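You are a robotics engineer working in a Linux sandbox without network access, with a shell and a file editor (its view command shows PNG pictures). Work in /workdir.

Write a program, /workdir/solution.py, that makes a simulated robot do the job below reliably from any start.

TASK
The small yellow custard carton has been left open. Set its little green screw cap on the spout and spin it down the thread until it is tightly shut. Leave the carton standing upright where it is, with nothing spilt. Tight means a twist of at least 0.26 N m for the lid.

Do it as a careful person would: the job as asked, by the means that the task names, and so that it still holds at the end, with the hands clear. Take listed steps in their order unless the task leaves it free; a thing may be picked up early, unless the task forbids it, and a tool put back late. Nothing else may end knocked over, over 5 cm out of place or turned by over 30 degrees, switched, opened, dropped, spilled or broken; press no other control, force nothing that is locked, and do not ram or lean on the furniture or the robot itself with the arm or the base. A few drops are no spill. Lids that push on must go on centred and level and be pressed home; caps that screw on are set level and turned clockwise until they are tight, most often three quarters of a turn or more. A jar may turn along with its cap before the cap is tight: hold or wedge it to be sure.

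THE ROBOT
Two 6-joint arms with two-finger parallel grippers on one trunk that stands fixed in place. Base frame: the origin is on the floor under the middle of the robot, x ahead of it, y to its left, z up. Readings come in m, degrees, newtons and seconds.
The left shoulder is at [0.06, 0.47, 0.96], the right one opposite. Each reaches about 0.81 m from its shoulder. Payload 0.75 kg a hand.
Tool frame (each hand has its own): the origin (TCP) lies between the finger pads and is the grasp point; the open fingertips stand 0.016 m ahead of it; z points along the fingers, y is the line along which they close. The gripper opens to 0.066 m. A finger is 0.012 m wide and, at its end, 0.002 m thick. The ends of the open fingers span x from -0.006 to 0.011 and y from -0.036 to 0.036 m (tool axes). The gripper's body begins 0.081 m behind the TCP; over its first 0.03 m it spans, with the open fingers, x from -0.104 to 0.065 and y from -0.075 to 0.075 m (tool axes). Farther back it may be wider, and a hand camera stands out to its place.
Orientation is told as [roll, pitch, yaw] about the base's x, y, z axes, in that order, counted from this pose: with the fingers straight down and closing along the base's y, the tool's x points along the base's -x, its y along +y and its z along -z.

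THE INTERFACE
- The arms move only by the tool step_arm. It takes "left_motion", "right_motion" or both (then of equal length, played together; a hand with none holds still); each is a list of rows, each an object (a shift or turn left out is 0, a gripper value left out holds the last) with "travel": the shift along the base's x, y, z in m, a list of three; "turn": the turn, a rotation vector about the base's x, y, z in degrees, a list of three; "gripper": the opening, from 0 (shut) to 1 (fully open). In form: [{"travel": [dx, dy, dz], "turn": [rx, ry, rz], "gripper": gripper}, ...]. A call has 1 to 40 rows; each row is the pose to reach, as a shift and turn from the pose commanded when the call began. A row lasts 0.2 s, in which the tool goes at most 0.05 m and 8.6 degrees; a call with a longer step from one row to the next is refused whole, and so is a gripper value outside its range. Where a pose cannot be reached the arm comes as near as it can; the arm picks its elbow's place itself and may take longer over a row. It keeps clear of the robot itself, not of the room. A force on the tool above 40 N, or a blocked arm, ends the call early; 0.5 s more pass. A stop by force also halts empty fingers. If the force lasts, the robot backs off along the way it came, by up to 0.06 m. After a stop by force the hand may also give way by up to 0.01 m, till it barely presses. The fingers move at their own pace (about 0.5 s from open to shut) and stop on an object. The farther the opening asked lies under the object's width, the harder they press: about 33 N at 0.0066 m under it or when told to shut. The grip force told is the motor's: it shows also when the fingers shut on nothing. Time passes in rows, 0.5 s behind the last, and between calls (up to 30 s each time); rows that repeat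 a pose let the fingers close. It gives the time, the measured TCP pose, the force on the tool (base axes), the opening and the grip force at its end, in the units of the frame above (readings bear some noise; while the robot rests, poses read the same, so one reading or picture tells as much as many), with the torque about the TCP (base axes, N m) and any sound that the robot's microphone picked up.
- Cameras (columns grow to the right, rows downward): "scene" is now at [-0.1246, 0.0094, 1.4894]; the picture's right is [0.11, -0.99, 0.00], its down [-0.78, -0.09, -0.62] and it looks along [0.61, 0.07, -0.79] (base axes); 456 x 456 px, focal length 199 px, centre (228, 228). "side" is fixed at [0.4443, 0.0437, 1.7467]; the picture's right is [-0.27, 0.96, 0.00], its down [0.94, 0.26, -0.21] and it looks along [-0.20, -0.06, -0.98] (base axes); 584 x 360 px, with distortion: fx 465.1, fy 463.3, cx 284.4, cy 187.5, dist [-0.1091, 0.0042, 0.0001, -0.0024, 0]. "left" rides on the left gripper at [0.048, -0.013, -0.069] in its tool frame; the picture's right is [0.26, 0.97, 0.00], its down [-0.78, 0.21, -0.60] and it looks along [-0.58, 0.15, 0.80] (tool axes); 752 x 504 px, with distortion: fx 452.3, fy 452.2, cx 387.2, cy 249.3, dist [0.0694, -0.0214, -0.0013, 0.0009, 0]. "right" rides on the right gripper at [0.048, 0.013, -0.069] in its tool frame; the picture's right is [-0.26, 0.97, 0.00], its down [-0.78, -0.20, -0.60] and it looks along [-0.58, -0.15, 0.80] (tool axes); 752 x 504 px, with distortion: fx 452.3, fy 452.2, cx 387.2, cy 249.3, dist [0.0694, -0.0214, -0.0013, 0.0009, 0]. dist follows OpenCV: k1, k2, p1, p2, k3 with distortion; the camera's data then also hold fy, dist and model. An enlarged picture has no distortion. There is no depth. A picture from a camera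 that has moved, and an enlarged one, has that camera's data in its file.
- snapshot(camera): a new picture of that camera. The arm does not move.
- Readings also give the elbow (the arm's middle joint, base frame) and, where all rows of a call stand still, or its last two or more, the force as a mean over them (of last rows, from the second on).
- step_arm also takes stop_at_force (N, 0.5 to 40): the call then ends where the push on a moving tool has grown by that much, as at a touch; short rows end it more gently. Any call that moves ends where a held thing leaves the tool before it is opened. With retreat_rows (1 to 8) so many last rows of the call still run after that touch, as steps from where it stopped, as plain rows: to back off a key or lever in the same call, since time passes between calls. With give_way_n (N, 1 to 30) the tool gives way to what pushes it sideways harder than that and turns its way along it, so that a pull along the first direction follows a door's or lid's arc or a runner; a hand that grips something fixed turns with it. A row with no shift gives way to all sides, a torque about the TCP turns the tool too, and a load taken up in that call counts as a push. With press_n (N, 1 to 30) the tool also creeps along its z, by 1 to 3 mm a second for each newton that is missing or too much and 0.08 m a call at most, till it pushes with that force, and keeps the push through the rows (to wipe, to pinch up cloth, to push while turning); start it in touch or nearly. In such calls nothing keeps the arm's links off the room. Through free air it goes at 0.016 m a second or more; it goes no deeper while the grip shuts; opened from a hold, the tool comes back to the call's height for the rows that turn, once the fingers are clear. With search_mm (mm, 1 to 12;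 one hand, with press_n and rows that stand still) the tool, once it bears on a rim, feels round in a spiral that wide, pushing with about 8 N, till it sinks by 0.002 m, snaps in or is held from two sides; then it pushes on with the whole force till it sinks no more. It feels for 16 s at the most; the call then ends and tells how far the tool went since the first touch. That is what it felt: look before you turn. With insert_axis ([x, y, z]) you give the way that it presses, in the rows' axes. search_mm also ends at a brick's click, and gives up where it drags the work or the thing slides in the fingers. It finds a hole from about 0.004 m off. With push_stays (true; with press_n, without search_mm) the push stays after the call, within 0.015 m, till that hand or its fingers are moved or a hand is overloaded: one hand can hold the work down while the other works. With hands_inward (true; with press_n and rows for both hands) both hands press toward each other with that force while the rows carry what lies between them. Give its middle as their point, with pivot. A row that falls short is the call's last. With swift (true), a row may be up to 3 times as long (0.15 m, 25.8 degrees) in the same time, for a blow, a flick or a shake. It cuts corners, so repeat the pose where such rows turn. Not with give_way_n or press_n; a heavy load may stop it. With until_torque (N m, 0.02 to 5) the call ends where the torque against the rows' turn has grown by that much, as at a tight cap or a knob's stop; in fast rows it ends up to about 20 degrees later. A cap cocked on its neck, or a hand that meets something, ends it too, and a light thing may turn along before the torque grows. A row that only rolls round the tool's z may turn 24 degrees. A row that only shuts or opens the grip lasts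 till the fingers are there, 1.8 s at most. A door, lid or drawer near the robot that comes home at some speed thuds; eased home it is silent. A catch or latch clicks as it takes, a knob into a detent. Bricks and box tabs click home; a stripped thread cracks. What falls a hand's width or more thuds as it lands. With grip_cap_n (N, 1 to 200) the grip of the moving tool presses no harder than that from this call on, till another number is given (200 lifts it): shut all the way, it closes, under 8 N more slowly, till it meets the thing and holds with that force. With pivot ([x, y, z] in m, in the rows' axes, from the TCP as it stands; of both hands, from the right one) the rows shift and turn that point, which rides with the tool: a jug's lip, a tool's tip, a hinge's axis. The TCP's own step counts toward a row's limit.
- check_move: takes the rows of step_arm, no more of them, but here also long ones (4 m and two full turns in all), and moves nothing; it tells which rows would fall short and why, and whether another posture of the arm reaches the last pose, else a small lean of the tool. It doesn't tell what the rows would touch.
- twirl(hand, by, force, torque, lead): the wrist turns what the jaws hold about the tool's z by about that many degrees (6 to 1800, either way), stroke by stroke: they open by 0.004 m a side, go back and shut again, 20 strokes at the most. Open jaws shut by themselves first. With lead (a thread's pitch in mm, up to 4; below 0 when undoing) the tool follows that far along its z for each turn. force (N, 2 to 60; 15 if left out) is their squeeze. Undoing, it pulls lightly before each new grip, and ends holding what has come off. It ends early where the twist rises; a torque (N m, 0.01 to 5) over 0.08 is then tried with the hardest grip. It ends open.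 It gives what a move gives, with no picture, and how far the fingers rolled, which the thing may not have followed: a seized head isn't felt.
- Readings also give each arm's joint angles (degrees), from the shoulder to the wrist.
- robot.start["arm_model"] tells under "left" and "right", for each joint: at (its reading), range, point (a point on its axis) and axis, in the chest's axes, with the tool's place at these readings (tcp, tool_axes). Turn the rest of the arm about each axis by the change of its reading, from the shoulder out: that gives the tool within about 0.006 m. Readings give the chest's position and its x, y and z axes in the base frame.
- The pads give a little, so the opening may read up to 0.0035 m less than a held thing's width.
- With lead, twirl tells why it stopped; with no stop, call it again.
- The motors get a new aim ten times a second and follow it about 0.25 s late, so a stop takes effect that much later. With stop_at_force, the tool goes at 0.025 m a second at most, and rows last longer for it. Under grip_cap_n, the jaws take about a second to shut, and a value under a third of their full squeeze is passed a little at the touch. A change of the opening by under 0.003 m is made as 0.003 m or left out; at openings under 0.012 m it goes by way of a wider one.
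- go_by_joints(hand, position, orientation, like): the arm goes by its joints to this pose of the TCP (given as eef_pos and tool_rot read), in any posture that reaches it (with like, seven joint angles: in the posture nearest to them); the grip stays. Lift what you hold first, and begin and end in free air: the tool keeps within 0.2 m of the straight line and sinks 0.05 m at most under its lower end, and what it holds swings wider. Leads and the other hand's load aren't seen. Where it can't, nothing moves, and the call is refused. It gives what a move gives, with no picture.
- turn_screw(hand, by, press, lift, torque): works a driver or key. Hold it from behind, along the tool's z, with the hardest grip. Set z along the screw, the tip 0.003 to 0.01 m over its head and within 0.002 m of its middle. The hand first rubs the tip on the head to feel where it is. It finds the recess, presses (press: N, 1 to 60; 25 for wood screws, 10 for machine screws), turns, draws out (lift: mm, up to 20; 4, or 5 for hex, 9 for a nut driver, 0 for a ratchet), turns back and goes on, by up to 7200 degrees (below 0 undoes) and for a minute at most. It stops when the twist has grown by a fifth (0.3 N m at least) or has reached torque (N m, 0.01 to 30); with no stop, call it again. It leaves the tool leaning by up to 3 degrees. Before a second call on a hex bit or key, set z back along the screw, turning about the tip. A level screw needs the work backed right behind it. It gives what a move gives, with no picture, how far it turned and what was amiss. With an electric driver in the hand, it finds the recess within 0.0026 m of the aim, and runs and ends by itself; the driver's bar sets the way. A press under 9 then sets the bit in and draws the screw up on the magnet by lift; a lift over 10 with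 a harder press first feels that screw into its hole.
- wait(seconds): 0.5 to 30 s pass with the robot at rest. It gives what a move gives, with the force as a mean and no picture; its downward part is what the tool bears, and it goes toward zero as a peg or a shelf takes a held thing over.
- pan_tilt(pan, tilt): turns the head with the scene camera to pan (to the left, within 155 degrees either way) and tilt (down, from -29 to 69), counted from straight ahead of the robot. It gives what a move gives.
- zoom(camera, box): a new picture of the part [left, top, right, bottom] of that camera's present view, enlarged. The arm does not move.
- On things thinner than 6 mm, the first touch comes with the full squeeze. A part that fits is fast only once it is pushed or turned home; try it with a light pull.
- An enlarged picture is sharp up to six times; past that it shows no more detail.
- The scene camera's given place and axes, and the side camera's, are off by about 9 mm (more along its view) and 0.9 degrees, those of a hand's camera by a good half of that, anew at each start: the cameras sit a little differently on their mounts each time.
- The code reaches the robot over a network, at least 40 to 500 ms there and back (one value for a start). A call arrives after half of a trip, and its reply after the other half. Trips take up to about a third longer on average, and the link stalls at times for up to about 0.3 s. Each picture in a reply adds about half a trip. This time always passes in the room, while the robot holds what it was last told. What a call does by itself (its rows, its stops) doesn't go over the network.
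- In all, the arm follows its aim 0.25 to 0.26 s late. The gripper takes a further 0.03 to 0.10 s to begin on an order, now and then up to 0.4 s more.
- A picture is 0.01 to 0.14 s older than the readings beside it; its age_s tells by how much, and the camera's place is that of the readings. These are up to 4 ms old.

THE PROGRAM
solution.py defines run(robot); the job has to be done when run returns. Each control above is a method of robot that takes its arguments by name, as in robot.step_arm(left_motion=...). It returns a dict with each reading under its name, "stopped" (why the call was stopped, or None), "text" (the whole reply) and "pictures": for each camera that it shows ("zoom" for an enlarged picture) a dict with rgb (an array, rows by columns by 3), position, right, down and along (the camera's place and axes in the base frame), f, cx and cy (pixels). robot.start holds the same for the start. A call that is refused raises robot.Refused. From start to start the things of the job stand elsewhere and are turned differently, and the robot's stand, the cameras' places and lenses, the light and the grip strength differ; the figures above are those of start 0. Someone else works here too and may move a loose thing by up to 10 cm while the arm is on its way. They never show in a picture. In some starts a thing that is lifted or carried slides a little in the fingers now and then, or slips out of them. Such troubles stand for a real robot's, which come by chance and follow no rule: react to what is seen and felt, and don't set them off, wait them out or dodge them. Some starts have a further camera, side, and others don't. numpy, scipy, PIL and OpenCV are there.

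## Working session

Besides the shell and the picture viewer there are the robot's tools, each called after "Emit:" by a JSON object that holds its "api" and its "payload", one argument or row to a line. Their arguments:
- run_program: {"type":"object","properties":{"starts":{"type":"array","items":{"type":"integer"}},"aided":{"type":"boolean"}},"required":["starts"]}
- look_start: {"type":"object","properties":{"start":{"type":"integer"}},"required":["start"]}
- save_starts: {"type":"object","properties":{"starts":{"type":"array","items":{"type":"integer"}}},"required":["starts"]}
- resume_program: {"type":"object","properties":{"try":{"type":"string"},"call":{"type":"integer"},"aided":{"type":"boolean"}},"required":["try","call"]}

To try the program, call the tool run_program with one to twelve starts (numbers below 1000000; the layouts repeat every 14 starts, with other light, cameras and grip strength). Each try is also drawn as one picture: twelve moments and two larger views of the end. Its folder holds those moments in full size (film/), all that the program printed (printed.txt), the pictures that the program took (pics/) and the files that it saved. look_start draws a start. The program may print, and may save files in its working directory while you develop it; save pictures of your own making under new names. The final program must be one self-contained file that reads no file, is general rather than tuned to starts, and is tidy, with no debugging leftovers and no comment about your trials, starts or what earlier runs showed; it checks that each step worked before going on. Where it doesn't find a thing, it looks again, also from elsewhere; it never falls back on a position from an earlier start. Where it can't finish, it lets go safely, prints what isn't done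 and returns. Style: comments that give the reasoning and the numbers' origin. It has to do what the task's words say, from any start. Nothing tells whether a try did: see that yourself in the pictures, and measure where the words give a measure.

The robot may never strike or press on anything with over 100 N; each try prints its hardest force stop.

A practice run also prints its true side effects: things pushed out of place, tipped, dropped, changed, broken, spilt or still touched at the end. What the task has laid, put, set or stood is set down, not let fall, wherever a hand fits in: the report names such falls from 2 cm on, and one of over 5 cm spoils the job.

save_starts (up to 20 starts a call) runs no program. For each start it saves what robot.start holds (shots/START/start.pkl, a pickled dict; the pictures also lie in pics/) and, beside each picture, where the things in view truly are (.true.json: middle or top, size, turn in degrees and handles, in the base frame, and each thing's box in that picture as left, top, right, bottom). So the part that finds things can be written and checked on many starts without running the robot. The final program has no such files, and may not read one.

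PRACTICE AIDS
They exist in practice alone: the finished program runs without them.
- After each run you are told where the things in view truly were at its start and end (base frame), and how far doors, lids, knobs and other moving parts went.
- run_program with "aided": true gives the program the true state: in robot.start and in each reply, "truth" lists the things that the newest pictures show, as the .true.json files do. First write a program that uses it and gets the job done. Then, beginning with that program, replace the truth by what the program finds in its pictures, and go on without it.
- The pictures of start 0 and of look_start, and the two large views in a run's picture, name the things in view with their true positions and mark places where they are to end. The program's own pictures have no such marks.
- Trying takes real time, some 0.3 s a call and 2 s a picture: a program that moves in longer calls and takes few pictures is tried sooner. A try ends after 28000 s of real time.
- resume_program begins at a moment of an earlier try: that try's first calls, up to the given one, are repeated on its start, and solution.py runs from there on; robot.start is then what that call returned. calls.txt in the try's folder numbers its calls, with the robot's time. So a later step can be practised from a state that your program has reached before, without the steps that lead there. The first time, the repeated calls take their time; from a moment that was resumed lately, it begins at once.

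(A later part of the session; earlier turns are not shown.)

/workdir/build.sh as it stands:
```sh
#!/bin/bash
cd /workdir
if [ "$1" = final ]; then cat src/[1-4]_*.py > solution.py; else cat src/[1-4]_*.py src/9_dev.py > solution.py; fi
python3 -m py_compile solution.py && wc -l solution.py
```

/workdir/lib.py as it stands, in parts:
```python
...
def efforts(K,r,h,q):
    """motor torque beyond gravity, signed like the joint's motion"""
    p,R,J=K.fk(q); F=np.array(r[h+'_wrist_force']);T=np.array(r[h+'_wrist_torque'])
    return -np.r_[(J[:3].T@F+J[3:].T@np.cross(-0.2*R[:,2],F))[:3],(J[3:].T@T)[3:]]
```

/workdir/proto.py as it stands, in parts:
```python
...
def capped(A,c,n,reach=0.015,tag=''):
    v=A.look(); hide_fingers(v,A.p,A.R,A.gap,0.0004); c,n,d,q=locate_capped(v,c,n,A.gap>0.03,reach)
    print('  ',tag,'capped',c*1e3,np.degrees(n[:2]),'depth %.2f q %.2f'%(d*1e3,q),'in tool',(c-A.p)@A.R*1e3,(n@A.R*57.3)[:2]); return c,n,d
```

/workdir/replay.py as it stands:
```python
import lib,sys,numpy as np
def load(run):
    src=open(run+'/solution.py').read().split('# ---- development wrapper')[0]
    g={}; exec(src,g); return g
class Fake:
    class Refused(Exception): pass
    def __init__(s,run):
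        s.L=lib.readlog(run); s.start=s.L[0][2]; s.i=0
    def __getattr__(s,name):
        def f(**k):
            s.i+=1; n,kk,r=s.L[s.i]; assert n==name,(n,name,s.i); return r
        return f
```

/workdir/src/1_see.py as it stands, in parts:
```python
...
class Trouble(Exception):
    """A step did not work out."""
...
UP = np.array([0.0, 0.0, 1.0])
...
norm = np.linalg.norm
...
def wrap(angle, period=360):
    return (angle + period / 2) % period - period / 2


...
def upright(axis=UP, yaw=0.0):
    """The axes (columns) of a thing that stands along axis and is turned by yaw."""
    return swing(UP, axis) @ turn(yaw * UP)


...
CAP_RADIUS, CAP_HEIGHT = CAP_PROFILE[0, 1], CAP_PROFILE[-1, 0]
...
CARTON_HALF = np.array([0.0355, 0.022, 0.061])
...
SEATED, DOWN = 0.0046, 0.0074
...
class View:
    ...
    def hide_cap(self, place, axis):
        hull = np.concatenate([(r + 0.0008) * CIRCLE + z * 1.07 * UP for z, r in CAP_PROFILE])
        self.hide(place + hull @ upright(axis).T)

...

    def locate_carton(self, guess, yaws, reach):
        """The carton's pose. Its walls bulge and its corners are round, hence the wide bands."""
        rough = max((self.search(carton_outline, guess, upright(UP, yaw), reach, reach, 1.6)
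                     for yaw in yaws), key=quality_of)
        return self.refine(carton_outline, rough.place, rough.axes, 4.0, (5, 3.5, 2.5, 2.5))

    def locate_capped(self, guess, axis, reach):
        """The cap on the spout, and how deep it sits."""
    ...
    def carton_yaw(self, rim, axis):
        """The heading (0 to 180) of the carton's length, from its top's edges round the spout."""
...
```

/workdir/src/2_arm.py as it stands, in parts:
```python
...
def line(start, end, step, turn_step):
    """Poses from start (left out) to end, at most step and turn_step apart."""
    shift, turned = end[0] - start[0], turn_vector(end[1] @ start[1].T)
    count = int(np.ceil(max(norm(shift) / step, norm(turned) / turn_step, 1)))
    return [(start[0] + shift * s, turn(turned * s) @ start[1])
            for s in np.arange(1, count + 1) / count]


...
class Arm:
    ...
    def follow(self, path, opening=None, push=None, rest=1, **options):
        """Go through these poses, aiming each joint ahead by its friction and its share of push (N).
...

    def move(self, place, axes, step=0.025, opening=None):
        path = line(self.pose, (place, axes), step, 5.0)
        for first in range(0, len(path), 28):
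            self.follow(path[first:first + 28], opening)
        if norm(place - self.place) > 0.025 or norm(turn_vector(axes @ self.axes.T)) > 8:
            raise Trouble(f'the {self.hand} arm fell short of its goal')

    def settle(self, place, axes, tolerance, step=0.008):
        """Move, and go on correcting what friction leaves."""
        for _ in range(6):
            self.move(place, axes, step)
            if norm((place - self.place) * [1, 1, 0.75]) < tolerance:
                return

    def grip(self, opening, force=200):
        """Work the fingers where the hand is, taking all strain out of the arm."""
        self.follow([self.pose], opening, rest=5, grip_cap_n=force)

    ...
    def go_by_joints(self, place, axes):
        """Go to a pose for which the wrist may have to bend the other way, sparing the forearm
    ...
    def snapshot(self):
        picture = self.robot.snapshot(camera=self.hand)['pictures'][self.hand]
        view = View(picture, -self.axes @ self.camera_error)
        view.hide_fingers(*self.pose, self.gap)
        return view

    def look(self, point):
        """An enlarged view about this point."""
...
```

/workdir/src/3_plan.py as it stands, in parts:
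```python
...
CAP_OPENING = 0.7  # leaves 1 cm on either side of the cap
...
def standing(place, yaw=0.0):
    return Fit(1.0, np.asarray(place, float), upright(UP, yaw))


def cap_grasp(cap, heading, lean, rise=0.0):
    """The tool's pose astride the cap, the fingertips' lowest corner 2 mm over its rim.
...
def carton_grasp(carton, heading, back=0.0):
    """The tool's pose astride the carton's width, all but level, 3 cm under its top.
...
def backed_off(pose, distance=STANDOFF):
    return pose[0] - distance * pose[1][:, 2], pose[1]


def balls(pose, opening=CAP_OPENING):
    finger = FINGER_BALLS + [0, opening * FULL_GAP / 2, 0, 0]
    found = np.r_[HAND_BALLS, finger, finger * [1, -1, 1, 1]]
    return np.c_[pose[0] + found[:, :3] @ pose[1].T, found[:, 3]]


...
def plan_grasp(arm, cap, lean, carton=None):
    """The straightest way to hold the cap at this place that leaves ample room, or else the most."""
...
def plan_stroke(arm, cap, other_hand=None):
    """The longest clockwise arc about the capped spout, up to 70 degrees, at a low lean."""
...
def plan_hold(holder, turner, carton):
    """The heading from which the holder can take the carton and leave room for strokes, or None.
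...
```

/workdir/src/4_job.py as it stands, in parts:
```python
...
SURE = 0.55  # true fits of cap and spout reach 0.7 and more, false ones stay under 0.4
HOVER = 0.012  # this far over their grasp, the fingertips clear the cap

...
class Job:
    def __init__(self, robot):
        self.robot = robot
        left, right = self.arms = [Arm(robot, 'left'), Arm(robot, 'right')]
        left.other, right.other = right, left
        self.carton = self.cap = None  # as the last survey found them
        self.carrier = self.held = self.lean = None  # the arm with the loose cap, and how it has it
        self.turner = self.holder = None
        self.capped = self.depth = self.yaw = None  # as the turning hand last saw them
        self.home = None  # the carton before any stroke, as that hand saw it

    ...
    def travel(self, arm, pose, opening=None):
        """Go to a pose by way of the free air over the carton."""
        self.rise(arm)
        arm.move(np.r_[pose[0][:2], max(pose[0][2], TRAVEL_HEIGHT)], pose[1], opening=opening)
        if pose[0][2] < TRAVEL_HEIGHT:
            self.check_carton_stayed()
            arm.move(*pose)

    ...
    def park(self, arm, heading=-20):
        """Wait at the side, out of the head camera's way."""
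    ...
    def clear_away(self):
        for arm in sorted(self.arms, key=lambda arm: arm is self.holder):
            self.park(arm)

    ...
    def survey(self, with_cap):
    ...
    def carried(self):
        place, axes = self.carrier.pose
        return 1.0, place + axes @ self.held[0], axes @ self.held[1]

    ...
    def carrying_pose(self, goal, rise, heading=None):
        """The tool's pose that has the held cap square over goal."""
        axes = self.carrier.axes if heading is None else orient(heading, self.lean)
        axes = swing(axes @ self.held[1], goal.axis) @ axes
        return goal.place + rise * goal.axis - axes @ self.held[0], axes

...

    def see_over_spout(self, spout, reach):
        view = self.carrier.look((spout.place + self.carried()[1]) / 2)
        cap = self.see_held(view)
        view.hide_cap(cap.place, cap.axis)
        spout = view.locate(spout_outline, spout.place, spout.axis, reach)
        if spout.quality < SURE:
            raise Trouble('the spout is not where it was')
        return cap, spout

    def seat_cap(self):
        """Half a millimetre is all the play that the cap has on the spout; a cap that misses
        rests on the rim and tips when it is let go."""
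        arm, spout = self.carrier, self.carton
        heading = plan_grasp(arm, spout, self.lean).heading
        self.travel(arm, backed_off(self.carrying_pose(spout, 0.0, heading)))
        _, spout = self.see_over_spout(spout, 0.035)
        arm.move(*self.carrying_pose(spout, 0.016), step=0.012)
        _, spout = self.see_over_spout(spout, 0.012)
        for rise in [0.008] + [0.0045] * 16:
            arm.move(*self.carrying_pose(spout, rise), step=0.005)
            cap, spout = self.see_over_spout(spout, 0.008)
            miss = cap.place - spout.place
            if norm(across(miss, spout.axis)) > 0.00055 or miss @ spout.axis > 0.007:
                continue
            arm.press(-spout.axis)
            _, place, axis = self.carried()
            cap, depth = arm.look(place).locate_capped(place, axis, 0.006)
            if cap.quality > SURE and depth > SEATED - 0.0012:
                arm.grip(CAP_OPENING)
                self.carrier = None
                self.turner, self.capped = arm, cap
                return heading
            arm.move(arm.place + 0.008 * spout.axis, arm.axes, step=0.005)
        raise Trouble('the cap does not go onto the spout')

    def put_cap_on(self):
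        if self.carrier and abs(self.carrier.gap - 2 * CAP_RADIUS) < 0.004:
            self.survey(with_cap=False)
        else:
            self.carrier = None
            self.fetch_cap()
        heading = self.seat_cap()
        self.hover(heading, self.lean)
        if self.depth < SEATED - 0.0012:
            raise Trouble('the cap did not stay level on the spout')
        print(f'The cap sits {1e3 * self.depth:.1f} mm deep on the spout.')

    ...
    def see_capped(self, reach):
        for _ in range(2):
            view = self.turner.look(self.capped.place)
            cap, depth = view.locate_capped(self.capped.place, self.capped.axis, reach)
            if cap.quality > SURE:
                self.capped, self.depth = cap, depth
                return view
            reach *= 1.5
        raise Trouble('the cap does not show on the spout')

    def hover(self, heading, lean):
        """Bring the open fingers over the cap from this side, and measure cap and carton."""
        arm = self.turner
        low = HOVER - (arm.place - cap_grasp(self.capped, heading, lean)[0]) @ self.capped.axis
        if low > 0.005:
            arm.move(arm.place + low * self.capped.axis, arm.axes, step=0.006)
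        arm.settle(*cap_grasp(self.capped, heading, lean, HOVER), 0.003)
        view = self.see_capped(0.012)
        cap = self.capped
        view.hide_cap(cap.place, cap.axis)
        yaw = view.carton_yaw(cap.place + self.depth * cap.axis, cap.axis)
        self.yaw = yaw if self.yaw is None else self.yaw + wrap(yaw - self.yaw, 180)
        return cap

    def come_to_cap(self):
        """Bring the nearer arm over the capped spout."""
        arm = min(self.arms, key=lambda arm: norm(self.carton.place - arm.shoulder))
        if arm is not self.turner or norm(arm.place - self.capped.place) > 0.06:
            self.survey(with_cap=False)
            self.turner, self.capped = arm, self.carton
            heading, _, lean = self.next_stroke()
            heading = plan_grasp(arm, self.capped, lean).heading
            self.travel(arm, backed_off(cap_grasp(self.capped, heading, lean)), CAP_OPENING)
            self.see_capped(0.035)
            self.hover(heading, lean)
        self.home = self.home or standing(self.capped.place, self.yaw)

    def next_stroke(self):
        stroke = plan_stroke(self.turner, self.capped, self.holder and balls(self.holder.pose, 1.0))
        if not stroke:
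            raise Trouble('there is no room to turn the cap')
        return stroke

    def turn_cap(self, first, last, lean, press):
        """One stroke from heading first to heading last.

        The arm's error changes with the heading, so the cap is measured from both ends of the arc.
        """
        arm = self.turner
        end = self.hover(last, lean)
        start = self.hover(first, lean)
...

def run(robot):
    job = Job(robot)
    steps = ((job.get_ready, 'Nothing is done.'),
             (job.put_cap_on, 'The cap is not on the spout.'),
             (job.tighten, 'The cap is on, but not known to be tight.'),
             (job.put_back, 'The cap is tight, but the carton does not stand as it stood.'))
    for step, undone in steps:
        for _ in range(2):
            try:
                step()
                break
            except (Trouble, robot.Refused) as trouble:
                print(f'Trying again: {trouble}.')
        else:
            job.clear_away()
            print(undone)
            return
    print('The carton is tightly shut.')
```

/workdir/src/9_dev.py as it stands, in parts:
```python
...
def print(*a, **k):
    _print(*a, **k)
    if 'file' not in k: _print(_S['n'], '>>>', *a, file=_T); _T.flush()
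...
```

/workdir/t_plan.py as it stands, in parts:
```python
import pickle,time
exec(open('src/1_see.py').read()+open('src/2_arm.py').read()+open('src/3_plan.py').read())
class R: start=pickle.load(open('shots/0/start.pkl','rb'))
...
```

```bash
cd /workdir; python3 - <<'E'
s=open('src/4_job.py').read()
a=s.index('    def seat_cap(self):'); b=s.index('    def put_cap_on(self):')
s=s[:a]+'''    def seat_cap(self):
        """The cap has under 1 mm of play on the spout, less than the arm's scatter. So it is
        aimed at the middle again and again, sliding lightly on the rim, till it sinks."""
        arm, spout = self.carrier, self.carton
        heading = plan_grasp(arm, spout, self.lean).heading
        self.travel(arm, backed_off(self.carrying_pose(spout, 0.0, heading)))
        spout = self.see_spout(spout, 0.035)
        arm.move(*self.carrying_pose(spout, 0.016), step=0.012)
        for _ in range(5):
            spout = self.see_spout(spout, 0.012)
            arm.settle(*self.carrying_pose(spout, 0.007), 0.0015)
            spout = self.see_spout(spout, 0.008)
            arm.settle(*self.carrying_pose(spout, 0.003), 0.001)
            seat = self.carrying_pose(spout, -SEATED)
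            for _ in range(6):
                arm.move(*seat, step=0.002, push=-1.0 * spout.axis)
                if (arm.place - seat[0]) @ spout.axis < 0.001:
                    break
            _, place, axis = self.carried()
            cap, depth = arm.look(place).locate_capped(place, axis, 0.006)
            if cap.quality > SURE_CAPPED and depth > SEATED - 0.001:
                arm.grip(CAP_OPENING)
                self.carrier = None
                self.turner, self.capped = arm, cap
                return heading
            arm.move(arm.place + 0.012 * spout.axis, arm.axes, step=0.004)
        raise Trouble('the cap does not go onto the spout')

'''+s[b:]
s=s.replace('''    def see_over_spout(self, spout, reach):''','''    def see_spout(self, spout, reach):''').replace('''        if spout.quality < SURE:
            raise Trouble('the spout is not where it was')
        return cap, spout''','''        if spout.quality < SURE_SPOUT:
            raise Trouble('the spout is not where it was')
        return spout''').replace('''            if cap.quality > SURE:
                self.capped''','''            if cap.quality > SURE_CAPPED:
                self.capped''').replace('HOVER = 0.012 ','SURE_SPOUT, SURE_CAPPED = 0.45, 0.3\nHOVER = 0.012 ')
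open('src/4_job.py','w').write(s)
s=open('src/2_arm.py').read()
s=s.replace("def move(self, place, axes, step=0.025, opening=None):","def move(self, place, axes, step=0.025, opening=None, push=None):").replace("self.follow(path[first:first + 28], opening)","self.follow(path[first:first + 28], opening, push)")
open('src/2_arm.py','w').write(s)
E
./build.sh
```

```text
1245 solution.py
```

Emit:
{"api": "run_program", "payload": {
  "starts": [2],
  "aided": true
}}

```text
start 2: the program ran to its end; ended at 262 s after 210 calls; force stops 0; side effects: none; picture: runs/019_start2/film.png
truly, at the start (base frame, m): custard carton middle [0.439, 0.1, 0.956], turned 89.0 degrees; lid middle [0.41, -0.05, 0.895], turned 90.0 degrees; mug middle [0.609, 0.063, 1.294], turned -122.0 degrees; soup bowl middle [0.664, -0.107, 1.281], turned -89.0 degrees; fruit bowl middle [0.55, 0.5, 0.932], turned 90.0 degrees; apple middle [0.66, -0.1, 0.923], turned -170.0 degrees; apple middle [0.66, 0.0, 0.92], turned 140.0 degrees
truly, at the end (base frame, m): custard carton middle [0.447, 0.099, 0.956], turned 93.0 degrees; fruit bowl middle [0.55, 0.5, 0.932], turned 90.0 degrees; mug middle [0.613, 0.395, 1.294], turned -120.0 degrees; lid middle [0.447, 0.099, 1.021], turned 156.0 degrees; mug middle [0.61, 0.231, 1.294], turned -129.0 degrees; soup bowl middle [0.668, -0.308, 1.281], turned -90.0 degrees; dresser top drawer middle [0.482, -0.292, 0.739], slid to 0.0 (shut 0.0, open 0.3)
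truly, parts that move: dresser top drawer slides from 0 (shut) to 300 (open) mm: 0 at the start, 0 to 0 on the way, 0 at the end; dresser third drawer slides from 0 (shut) to 300 (open) mm: 0 at the start, 0 to 0 on the way, 0 at the end
The cap sits 4.4 mm deep on the spout.
Turned by 69 degrees: 5.5 mm deep, twist 0.28 N m.
Turned by 121 degrees: 6.1 mm deep, twist 0.18 N m.
Turned by 171 degrees: 6.5 mm deep, twist 0.09 N m.
Turned by 226 degrees: 7.0 mm deep, twist 0.16 N m.
Turned by 281 degrees: 7.6 mm deep, twist -0.49 N m.
Turned by 335 degrees: 7.6 mm deep, twist -0.52 N m.
Turned by 385 degrees: 7.5 mm deep, twist -0.55 N m.
The carton is tightly shut.
```

```bash
cd /workdir; awk '$1>26' runs/019*/trace.txt | cut -c1-150 | head -90
```

```text
27   L move [ 435.9  109.3 1046.6] [-44  42  -2] err [-1.   1.5 -2.8]
28     cap_outline q0.98 [ 440.8  103.9 1027.8] [ 3.1 -1.1]   lid [ 439  103 1039] y61 t1 cus [439 100 956] y89 t0
28     spout_outline q0.70 [ 440.3  101.1 1017.2] [ 3.1 -0.9]   lid [ 439  103 1039] y61 t1 cus [439 100 956] y89 t0
31   L settle [ 435.8  106.4 1043. ] [-44  42  -2] err [ 0.  0. -0.]
32     cap_outline q1.00 [ 440.7  101.2 1024.1] [ 3.  -1.1]   lid [ 438  101 1036] y61 t1 cus [439 100 956] y89 t0
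32     spout_outline q0.71 [ 440.5  100.8 1017.2] [ 3.2 -1. ]   lid [ 438  101 1036] y61 t1 cus [439 100 956] y89 t0
38   L settle [ 437.1  106.3 1040.4] [-44  42  -1] err [1.2 0.4 1.4]
39   L move [ 436.2  105.6 1031.6] [-44  42  -2] err [ 0.8 -0.4  0.2]
40     locate_capped q0.46 [ 441.4  100.4 1012.5] [ 2.7 -0.7]  depth 4.6 lid [ 439  100 1024] y62 t0 cus [439 100 957] y89 t0
41   L grip [ 435.6  105.4 1030.8] [-44  42  -2] gap 46.1 eff [-0.3 -0.7 -1.8 -0.1  0.4] -0.08 lid [ 438  100 1024] y62 t0 cus [438 100 956] y89 t0
42   L move [ 436.2  106.1 1046.8] [-44  42  -2] err [-0.   0.9  3. ]
43   L settle [ 436.7  106.  1043.1] [-44  43  -2] err [-0.4  0.2 -0.7]
44     locate_capped q0.59 [ 440.   100.7 1012.2] [ 2.5 -0.6]  depth 4.4 lid [ 438  100 1024] y62 t0 cus [438 100 956] y89 t0
44     yaw 90
44 >>> The cap sits 4.4 mm deep on the spout.
44 == hold_carton 90.0
45   L settle [ 439.1  105.2 1042.1] [-77  34  -4] err [-1.2 -0.8 -1.9]
46     locate_capped q0.52 [ 436.8  101.7 1012.6] [ 2.9 -2.5]  depth 4.7 lid [ 438  100 1024] y62 t0 cus [438 100 956] y89 t0
46     yaw 90
47   R grip [ 297.2 -424.3 1129.3] [20 26  1] gap 66.0 eff [-0.1 -0.7  0.4  0.  -0.2] -0.04 lid [ 438  100 1024] y62 t0 cus [438 100 956] y89 t0
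48   R go_by_joints [ 438.9  -83.  1061.3] [76 87 14] gap 66.0 eff [-0.7  1.9 -2.3 -0.1 -0.4] 0.01 lid [ 438  100 1024] y62 t0 cus [438 100 956] y89 t
49   R settle [439.6 -35.3 987.7] [79 88 11] err [-0.6 -2.1 -0.6]
50     locate_carton q0.79 [ 478.2   87.5 1032.6] [ 3.6 -7.8] yaw 85  lid [ 438  100 1024] y62 t0 cus [438 100 956] y89 t0
51   R settle [475.2   2.6 988.6] [-60  83 150] err [-0.8 -0.8 -2.4]
52     locate_carton q0.91 [ 472.8   75.7 1047.8] [ 3.9 -6.4] yaw 84  lid [ 438  100 1024] y62 t0 cus [438 100 956] y89 t0
56   R settle [ 469.4   25.8 1011. ] [-46  84 136] err [-1.1  0.2  0. ]
57   R settle [ 471.    57.1 1014.5] [-48  84 138] err [0.5 1.6 1.2]
58   R grip [ 470.2   57.5 1014.8] [-49  84 140] gap 47.4 eff [-1.   1.3 -1.5 -0.1 -0.4] -0.20 lid [ 448  100 1025] y64 t4 cus [444 100 957] y91 t4
58 == turn_cap -49.0 -114.0 35 5
59   L settle [ 443.2  104.7 1044.4] [-111   34   -5] err [ 2.5 -0.9  0. ]
60     locate_capped q0.68 [ 445.6  103.2 1013.9] [ 5.4 -4.8]  depth 4.8 lid [ 447  100 1025] y65 t3 cus [444 100 957] y92 t3
60     yaw 95
61   L settle [ 442.8  105.8 1047.6] [-50  27   1] err [-2.1  1.   1.6]
62     locate_capped q0.72 [ 448.9  102.8 1013.6] [ 3.3 -1.1]  depth 4.6 lid [ 447  100 1024] y66 t2 cus [444  99 957] y93 t2
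62     yaw 96
68   L settle [ 445.1  107.4 1036.4] [-48  32  -2] err [-1.2  0.7  3.3]
69     locate_capped q0.67 [ 448.7  101.  1012.9] [ 4.5 -1.5]  depth 4.6 lid [ 447  100 1024] y66 t2 cus [445  99 957] y93 t2
72   L settle [ 446.   104.4 1033.3] [-48  31  -3] err [-0.5 -0.4  0.9]
73     locate_capped q0.59 [ 448.6  101.3 1013.4] [ 4.5 -1.8]  depth 4.7 lid [ 447  100 1024] y66 t2 cus [445  99 957] y93 t2
74   L grip [ 446.1  104.6 1033.5] [-48  31  -3] gap 26.2 eff [ 0.5  0.4  1.  -0.2 -0.3] -0.07 lid [ 446   99 1024] y66 t1 cus [445 100 957] y93 t1
75   L follow [ 449.4  105.6 1033.5] [-109   33  -10] gap 26.4 eff [-0.6  5.2  1.3  0.2  0.9] 0.23 lid [ 446  100 1024] y2 t2 cus [444 100 957] y93 t1
76   L follow [ 449.4  105.3 1033.6] [-109   32   -9] gap 26.4 eff [-0.  -1.4 -2.  -0.2  0.2] 0.13 lid [ 446  100 1024] y2 t2 cus [444 100 957] y93 t1
77   L grip [ 449.1  105.2 1034. ] [-109   32  -10] gap 46.2 eff [ 0.5 -0.2  0.5 -0.1 -0.4] 0.05 lid [ 446  100 1024] y2 t1 cus [444 100 957] y93 t1
78   L move [ 451.4  104.2 1045. ] [-108   31  -10] err [ 1.2 -0.  -0.5]
80   L settle [ 451.3  106.9 1046.1] [-110   32   -8] err [0.4 1.2 0.6]
81     locate_capped q0.56 [ 444.7  103.4 1013.3] [ 3.2 -5.2]  depth 5.5 lid [ 446  100 1024] y2 t1 cus [444 100 957] y93 t1
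81     yaw 94
81 >>> Turned by 69 degrees: 5.5 mm deep, twist 0.28 N m.
81 == turn_cap -59.0 -109.0 35 5
82   L settle [ 448.9  107.  1044.1] [-106   31   -5] err [ 0.6  1.  -1.1]
83     locate_capped q0.60 [ 444.3  103.1 1012.7] [ 3.6 -4.7]  depth 5.5 lid [ 446  100 1024] y2 t1 cus [444 100 957] y93 t1
83     yaw 96
85   L settle [ 443.5  104.7 1043.7] [-58  29   0] err [ 0.1 -0.7 -1.1]
86     locate_capped q0.72 [ 446.6  102.4 1012.4] [ 4.1 -2.3]  depth 5.6 lid [ 446  100 1024] y2 t1 cus [444 100 957] y93 t1
86     yaw 97
89   L settle [ 444.7  106.6 1031.2] [-57  31  -3] err [-0.4  0.1 -0.8]
90     locate_capped q0.61 [ 446.8  101.1 1012. ] [ 4.1 -2.1]  depth 5.4 lid [ 446  100 1024] y2 t1 cus [444 100 957] y93 t1
91   L grip [ 444.3  106.4 1031.3] [-58  31  -3] gap 26.2 eff [ 0.1  0.  -1.   0.1  0.6] 0.05 lid [ 446  100 1024] y2 t1 cus [444 100 957] y93 t1
92   L follow [ 448.3  107.7 1031.3] [-106   33   -6] gap 26.2 eff [-0.4  6.8  1.9  0.1  0.7] 0.15 lid [ 446  100 1023] y-48 t1 cus [444 100 957] y93 
93   L follow [ 448.4  107.6 1031.1] [-106   32   -6] gap 26.2 eff [-0.8 -2.4 -1.6 -0.3 -0.1] 0.09 lid [ 446  100 1023] y-48 t1 cus [445 100 957] y93 
94   L grip [ 449.   107.4 1033.3] [-106   32   -6] gap 46.2 eff [-0.1 -0.3 -1.6 -0.2  0.4] 0.01 lid [ 446  100 1023] y-48 t1 cus [445 100 957] y93 t1
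95   L move [ 451.7  107.4 1048.6] [-106   31   -5] err [2.  0.9 4.1]
97   L settle [ 447.7  105.3 1043.2] [-105   31   -6] err [-0.5 -0.6 -1.3]
98     locate_capped q0.62 [ 444.3  103.3 1012.1] [ 3.7 -4.4]  depth 6.1 lid [ 446  100 1023] y-48 t1 cus [445 100 957] y93 t1
98     yaw 95
98 >>> Turned by 121 degrees: 6.1 mm deep, twist 0.18 N m.
98 == turn_cap -59.0 -109.0 35 5
99   L settle [ 448.1  105.9 1044.3] [-105   32   -6] err [-0.1 -0.4  0.4]
100     locate_capped q0.58 [ 444.1  102.9 1012.3] [ 3.7 -4.1]  depth 6.0 lid [ 446  100 1023] y-48 t1 cus [445 100 957] y93 t1
100     yaw 95
101   L settle [ 440.9  105.8 1046.2] [-59  29   0] err [-2.3  0.3  1.8]
102     locate_capped q0.72 [ 446.   103.4 1012.3] [ 3.2 -1.6]  depth 6.1 lid [ 446  100 1023] y-48 t1 cus [445 100 957] y93 t1
102     yaw 96
108   L settle [ 443.5  108.5 1031.9] [-57  32  -2] err [-0.6  0.8  0.1]
109     locate_capped q0.53 [ 446.6  101.1 1011.5] [ 4.1 -2.2]  depth 6.1 lid [ 446  100 1023] y-48 t1 cus [445 100 957] y93 t1
111   L settle [ 444.7  104.7 1030.7] [-58  31  -3] err [-0.3 -0.5 -0.4]
112     locate_capped q0.64 [ 446.4  101.2 1011.8] [ 4.1 -2.3]  depth 6.1 lid [ 446  100 1023] y-48 t1 cus [445 100 957] y93 t1
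113   L grip [ 444.9  104.5 1030.9] [-58  31  -2] gap 26.2 eff [ 0.9  0.5  1.6 -0.1 -0.4] -0.02 lid [ 445  100 1023] y-48 t0 cus [445 100 957] y93 t0
114   L follow [ 448.   105.4 1031.3] [-105   32   -7] gap 26.2 eff [0.7 6.2 1.6 0.2 0.7] 0.07 lid [ 446   99 1022] y-98 t1 cus [445 100 957] y93 t1
115   L follow [ 448.2  105.3 1031.2] [-106   32   -6] gap 26.2 eff [-0.  -1.9 -1.9 -0.2  0.1] 0.09 lid [ 446   99 1023] y-98 t1 cus [445 100 957] y93
116   L grip [ 449.3  105.7 1031.2] [-105   32   -6] gap 46.2 eff [-0.4 -0.6  0.5 -0.1 -0.4] 0.04 lid [ 446  100 1022] y-98 t1 cus [445 100 957] y93 t
117   L move [ 450.7  105.4 1046.8] [-105   32   -6] err [0.6 0.6 2.9]
118   L settle [ 449.   106.2 1047.1] [-105   32   -6] err [1.  0.1 3. ]
119     locate_capped q0.69 [ 444.1  103.3 1011.5] [ 3.1 -3.5]  depth 6.5 lid [ 446  100 1022] y-98 t1 cus [445 100 957] y93 t1
119     yaw 96
119 >>> Turned by 171 degrees: 6.5 mm deep, twist 0.09 N m.
119 == turn_cap -54.0 -109.0 35 5
120   L settle [ 447.7  106.7 1045.5] [-106   32   -5] err [ 0.1 -0.1  2.2]
121     locate_capped q0.57 [ 444.   103.1 1011.2] [ 3.1 -3.3]  depth 6.5 lid [ 446  100 1022] y-98 t0 cus [445 100 957] y93 t0
121     yaw 96
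```

```bash
cd /workdir; awk '$1>121' runs/019*/trace.txt | grep -E "follow|grip|>>>|==|joints" | cut -c1-170 | head -40; python3 show.py runs/019_start2 50 52
```

```text
141   L grip [ 444.3  105.2 1029.7] [-52  31  -2] gap 26.2 eff [-0.5  1.4 -0.1  0.2  0.4] 0.06 lid [ 445  100 1022] y-98 t0 cus [445 100 957] y93 t0
142   L follow [ 447.4  106.3 1029.5] [-106   33   -6] gap 26.2 eff [-0.5  5.1  0.8  0.   0.7] 0.13 lid [ 445  100 1022] y-153 t1 cus [445 100 957] y93 t0
143   L follow [ 447.7  106.1 1029.4] [-106   33   -6] gap 26.2 eff [-0.3 -1.5 -1.6 -0.2  0.2] 0.22 lid [ 446  100 1022] y-153 t1 cus [445 100 957] y93 t0
144   L grip [ 448.8  107.1 1028.6] [-106   32   -5] gap 46.1 eff [ 1.  -0.7 -0.2 -0.1 -0.3] 0.00 lid [ 446  100 1022] y-153 t0 cus [445 100 957] y93 t0
147 >>> Turned by 226 degrees: 7.0 mm deep, twist 0.16 N m.
147 == turn_cap -54.0 -109.0 35 5
161   L grip [ 444.8  104.8 1031.2] [-53  32  -2] gap 26.0 eff [ 0.1  1.5  3.3  0.2 -0.4] 0.08 lid [ 445  100 1022] y-153 t0 cus [445 100 957] y93 t0
162   L follow [ 447.9  106.  1031.1] [-103   32   -8] gap 26.2 eff [-1.2  5.2  0.8  0.2  0.7] -0.40 lid [ 446  100 1021] y156 t0 cus [446 100 957] y93 t0
163   L follow [ 448.1  105.9 1031.1] [-104   32   -7] gap 26.2 eff [-0.7 -0.8 -2.  -0.1  0.5] -0.38 lid [ 446  100 1021] y156 t0 cus [446 100 957] y93 t0
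164   L grip [ 448.8  104.9 1031.6] [-105   31   -6] gap 46.1 eff [ 0.3 -0.2 -1.6 -0.1  0.3] 0.03 lid [ 446  100 1021] y156 t0 cus [446 100 957] y93 t0
167 >>> Turned by 281 degrees: 7.6 mm deep, twist -0.49 N m.
167 == turn_cap -54.0 -109.0 35 5
177   L grip [ 444.2  105.8 1028.5] [-53  32  -1] gap 26.2 eff [ 0.1  0.1  0.5 -0.  -0.4] -0.02 lid [ 446  100 1021] y156 t0 cus [446 100 957] y93 t0
178   L follow [ 448.2  107.3 1026.7] [-104   33   -7] gap 26.2 eff [-0.9  5.3  0.7  0.2  0.9] -0.43 lid [ 446  100 1021] y155 t0 cus [446 100 957] y93 t0
179   L follow [ 448.5  107.1 1026.8] [-104   32   -6] gap 26.2 eff [ 0.4 -2.1 -2.6 -0.2  0. ] -0.36 lid [ 446  100 1021] y155 t0 cus [446 100 957] y93 t0
180   L grip [ 448.3  106.8 1026.8] [-106   32   -5] gap 46.2 eff [ 0.5 -0.9 -0.4 -0.1 -0.1] -0.00 lid [ 446  100 1021] y156 t0 cus [446 100 956] y93 t0
183 >>> Turned by 335 degrees: 7.6 mm deep, twist -0.52 N m.
183 == turn_cap -59.0 -109.0 35 5
196   L grip [ 445.4  105.2 1030.7] [-58  33  -2] gap 26.2 eff [-0.2  0.7 -0.2  0.2  0.3] 0.04 lid [ 447   99 1021] y156 t0 cus [447  99 957] y93 t0
197   L follow [ 449.2  106.3 1029.1] [-104   33   -7] gap 26.2 eff [-0.6  5.6  0.8  0.   0.8] -0.45 lid [ 447   99 1021] y155 t0 cus [447  99 956] y93 t0
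198   L follow [ 449.4  106.2 1028.9] [-104   33   -6] gap 26.2 eff [-0.4 -1.2 -1.5 -0.1  0.3] -0.42 lid [ 447   99 1021] y155 t0 cus [447  99 957] y93 t0
199   L grip [ 450.5  106.1 1028.9] [-106   33   -5] gap 46.1 eff [ 0.5 -1.4 -0.3 -0.1 -0.3] -0.06 lid [ 447   99 1021] y156 t0 cus [447  99 957] y93 t0
202 >>> Turned by 385 degrees: 7.5 mm deep, twist -0.55 N m.
202 == put_back
203   R grip [ 471.9   56.9 1014.7] [-51  84 142] gap 66.0 eff [-0.5 -0.  -1.  -0.1 -0.3] 0.01 lid [ 447   99 1021] y156 t0 cus [447  99 956] y93 t0
206   R go_by_joints [ 303.7 -418.9 1116.8] [20 24  0] gap 66.0 eff [-0.1 -2.4  1.5  0.1  0.4] 0.00 lid [ 447   99 1021] y156 t0 cus [447  99 956] y93 t0
210 >>> The carton is tightly shut.
```

View /workdir/v/a.png

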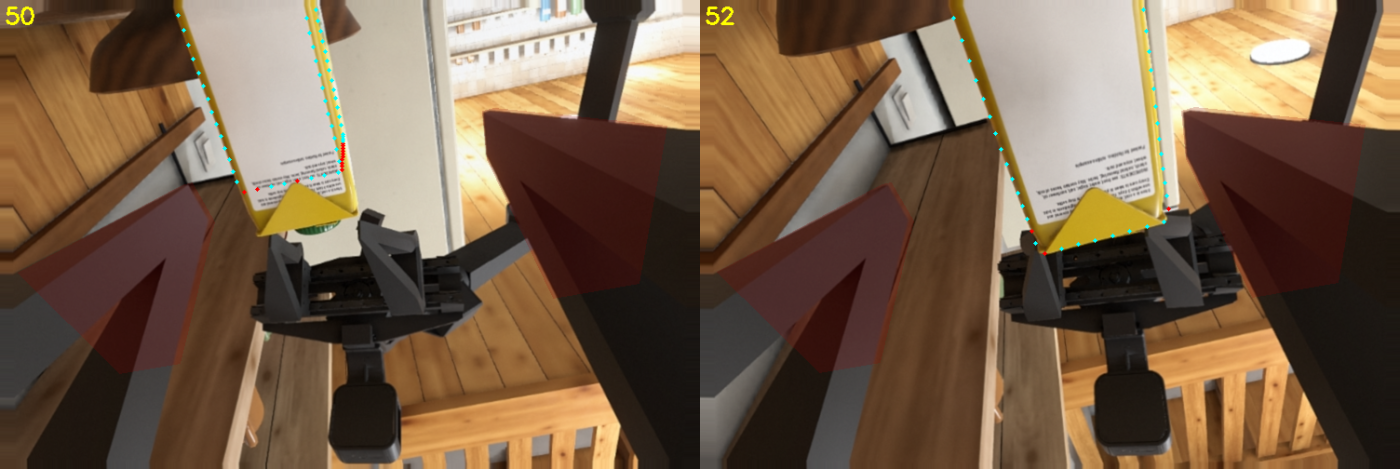

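View /workdir/runs/019_start2/film.png

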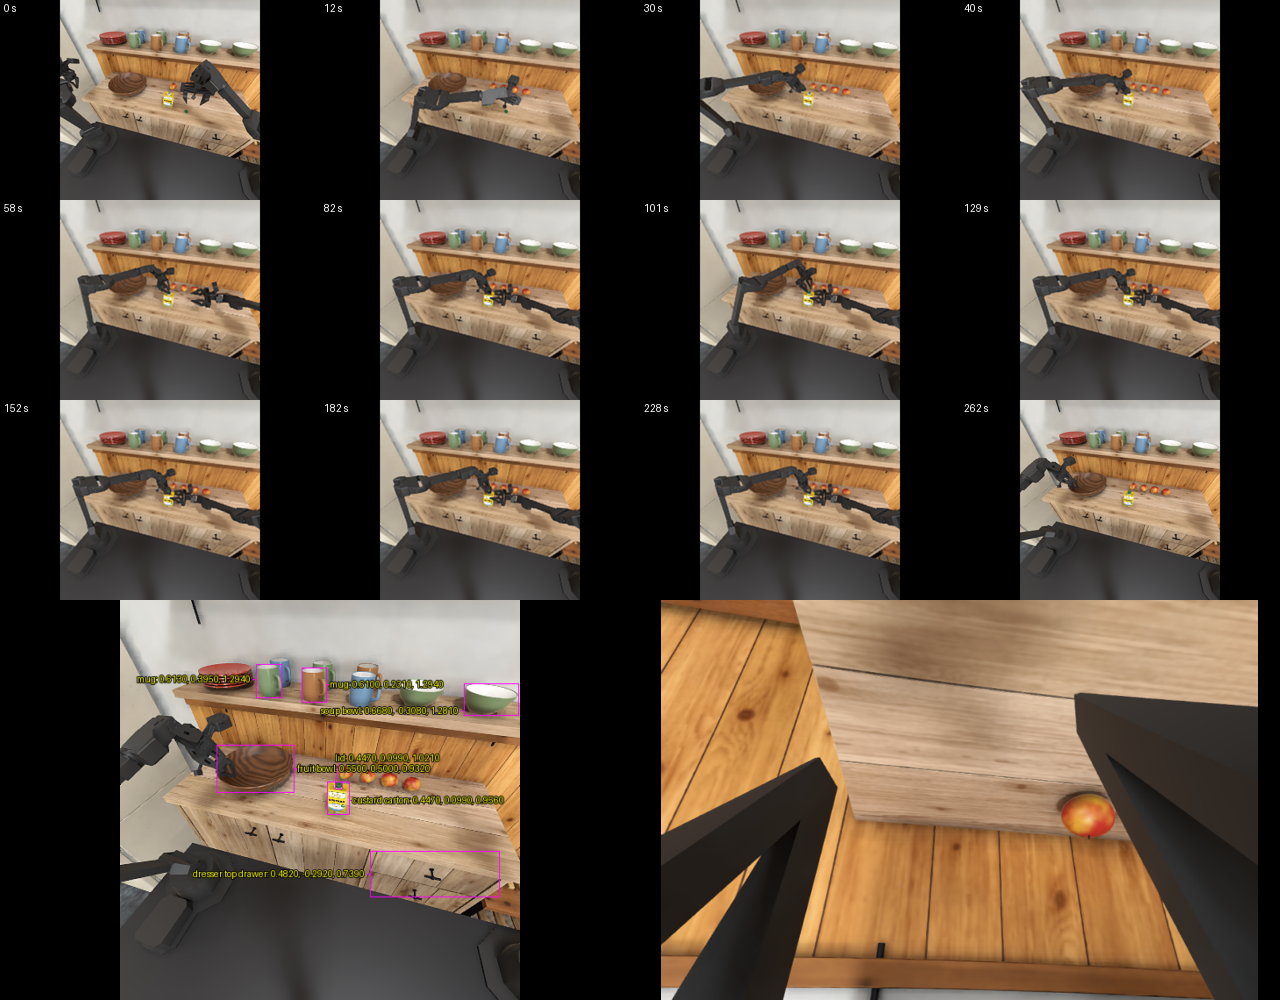

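```bash
cd /workdir; python3 - <<'E'
s=open('src/4_job.py').read()
a=s.index('    def hover(self, heading, lean):'); b=s.index('def run(robot):')
s=s[:a]+'''    def hover(self, heading, lean):
        """Bring the open fingers over the cap from this side, and measure cap and carton."""
        arm = self.turner
        pose = cap_grasp(self.capped, heading, lean, HOVER)
        low = (pose[0] - arm.place) @ self.capped.axis
        if low > 0.005:
            arm.move(arm.place + low * self.capped.axis, arm.axes, step=0.006)
        arm.settle(*pose, 0.004)
        view = self.see_capped(0.012)
        cap = self.capped
        view.hide_cap(cap.place, cap.axis)
        yaw = view.carton_yaw(cap.place + self.depth * cap.axis, cap.axis)
        self.yaw = yaw if self.yaw is None else self.yaw + wrap(yaw - self.yaw, 180)
        self.seen_from = heading
        return cap

    def come_to_cap(self):
        """Bring the nearer arm over the capped spout."""
        arm = min(self.arms, key=lambda arm: norm(self.carton.place - arm.shoulder))
        if arm is not self.turner or norm(arm.place - self.capped.place) > 0.06:
            self.survey(with_cap=False)
            self.turner, self.capped = arm, self.carton
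            lean = self.next_stroke().lean
            heading = plan_grasp(arm, self.capped, lean).heading
            self.travel(arm, backed_off(cap_grasp(self.capped, heading, lean)), CAP_OPENING)
            self.see_capped(0.035)
            self.hover(heading, lean)
        self.home = self.home or self.carton_seen()

    def carton_seen(self):
        return standing(self.capped.place + self.depth * UP, self.yaw)

    def next_stroke(self):
        stroke = plan_stroke(self.turner, self.capped, self.holder and balls(self.holder.pose, 1.0))
        if not stroke:
            raise Trouble('there is no room to turn the cap')
        return stroke

    def turn_cap(self, first, last, lean, press):
        """One stroke from heading first to heading last. Tells the clockwise twist at its end.

        The arm's error changes with the heading, so the cap is measured from both ends of the arc.
        """
        arm = self.turner
        end = self.capped if abs(self.seen_from - last) < 8 else self.hover(last, lean)
        start = self.hover(first, lean)
        for _ in range(3):
            arm.settle(*cap_grasp(self.capped, first, lean, -0.0005), 0.0013)
            self.see_capped(0.006)
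            if norm(cap_grasp(self.capped, first, lean, -0.0005)[0] - arm.place) < 0.0022:
                break
        arm.grip(0.0)
        if abs(arm.gap - 2 * CAP_RADIUS) > 0.003:
            raise Trouble('the fingers missed the cap')
        frames = line((start.place, upright(start.axis)), (end.place, upright(end.axis, last - first)), 1, 4)
        place, axes = (arm.place - start.place) @ upright(start.axis), upright(start.axis).T @ arm.axes
        arm.follow([(p + R @ place, R @ axes) for p, R in frames], push=-press * start.axis, rest=2)
        twist = -arm.efforts[5] / np.cos(np.radians(lean))
        arm.follow([arm.pose], rest=0)  # or the hand would drop as the fingers open
        arm.grip(CAP_OPENING)
        self.capped = end
        self.hover(last, lean)
        return twist

    def hold_carton(self, heading):
        arm, carton = self.turner.other, self.carton_seen()
        first, last, lean = plan_stroke(self.turner, carton, balls(carton_grasp(carton, heading), 1.0))
        self.hover(last if self.turner.side > 0 else first, lean)
        arm.grip(1.0)
        place, axes = carton_grasp(carton, heading, 0.16)
        self.holder = arm
        arm.go_by_joints(place + 0.08 * UP, axes)
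        # A level hand sags: it truly lies up to 4 cm and 8 degrees from its readings.
        carton = carton._replace(place=carton.place + 0.015 * UP)
        for back, reach in ((0.11, 0.055), (0.05, 0.02), (0.0, 0.01)):
            arm.settle(*carton_grasp(carton, heading, back), 0.003, step=0.012)
            carton = arm.snapshot().locate_carton(carton.place, [carton.yaw], reach, carton.axis)
            if carton.quality < 0.5:
                raise Trouble('the carton does not show to the holding hand')
        arm.settle(*carton_grasp(carton, heading), 0.0013)
        arm.grip(0.0, force=20)
        if abs(arm.gap - 2 * CARTON_HALF[1]) > 0.008:
            raise Trouble('the fingers missed the carton')
        self.seen_from = np.inf  # the grip may have shifted it

    def tighten(self):
        self.come_to_cap()
        tight = 0
        for _ in range(14):
            if not self.holder:
                heading = plan_hold(self.turner.other, self.turner, self.carton_seen())
                if heading is not None:
                    self.hold_carton(heading)
            first, last, lean = self.next_stroke()
            if tight or not self.holder:
                first = min(first, last + (35 if tight else 55))
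            twist = self.turn_cap(first, last, lean, 5)
            print(f'The cap is {1e3 * self.depth:.1f} mm deep, the twist {twist:.2f} N m.')
            tight = tight + 1 if self.holder and twist > TIGHT and self.depth > DOWN - 0.0007 else 0
            if tight == 2:
                return
        raise Trouble('the cap does not get tight')

    def put_back(self):
        if self.holder:
            self.park(self.holder)
        self.come_to_cap()
        for _ in range(5):
            first, last, lean = self.next_stroke()
            self.hover(first, lean)
            askew = self.home.yaw - self.yaw
            if abs(askew) < 8:
                self.clear_away()
                return
            if askew > 0:
                self.turn_cap(max(last, first - askew), first, lean, 0)
            else:
                self.turn_cap(first, max(last, first + askew), lean, 0)
        raise Trouble('the carton does not turn back')


'''+s[b:]
s=s.replace("self.capped = self.depth = self.yaw = None  # as the turning hand last saw them","self.capped = self.depth = self.yaw = None  # as the turning hand last saw them\n        self.seen_from = np.inf  # and from which heading")
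s=s.replace("HOVER = 0.012 ","TIGHT = 0.26\nHOVER = 0.012 ")
open('src/4_job.py','w').write(s)
s=open('src/1_see.py').read()
s=s.replace("def locate_carton(self, guess, yaws, reach):","def locate_carton(self, guess, yaws, reach, axis=UP):").replace("carton_outline, guess, upright(UP, yaw), reach, reach, 1.6)","carton_outline, guess, upright(axis, yaw), reach, reach, 1.6)")
open('src/1_see.py','w').write(s)
E
./build.sh
```

```text
1251 solution.py
```

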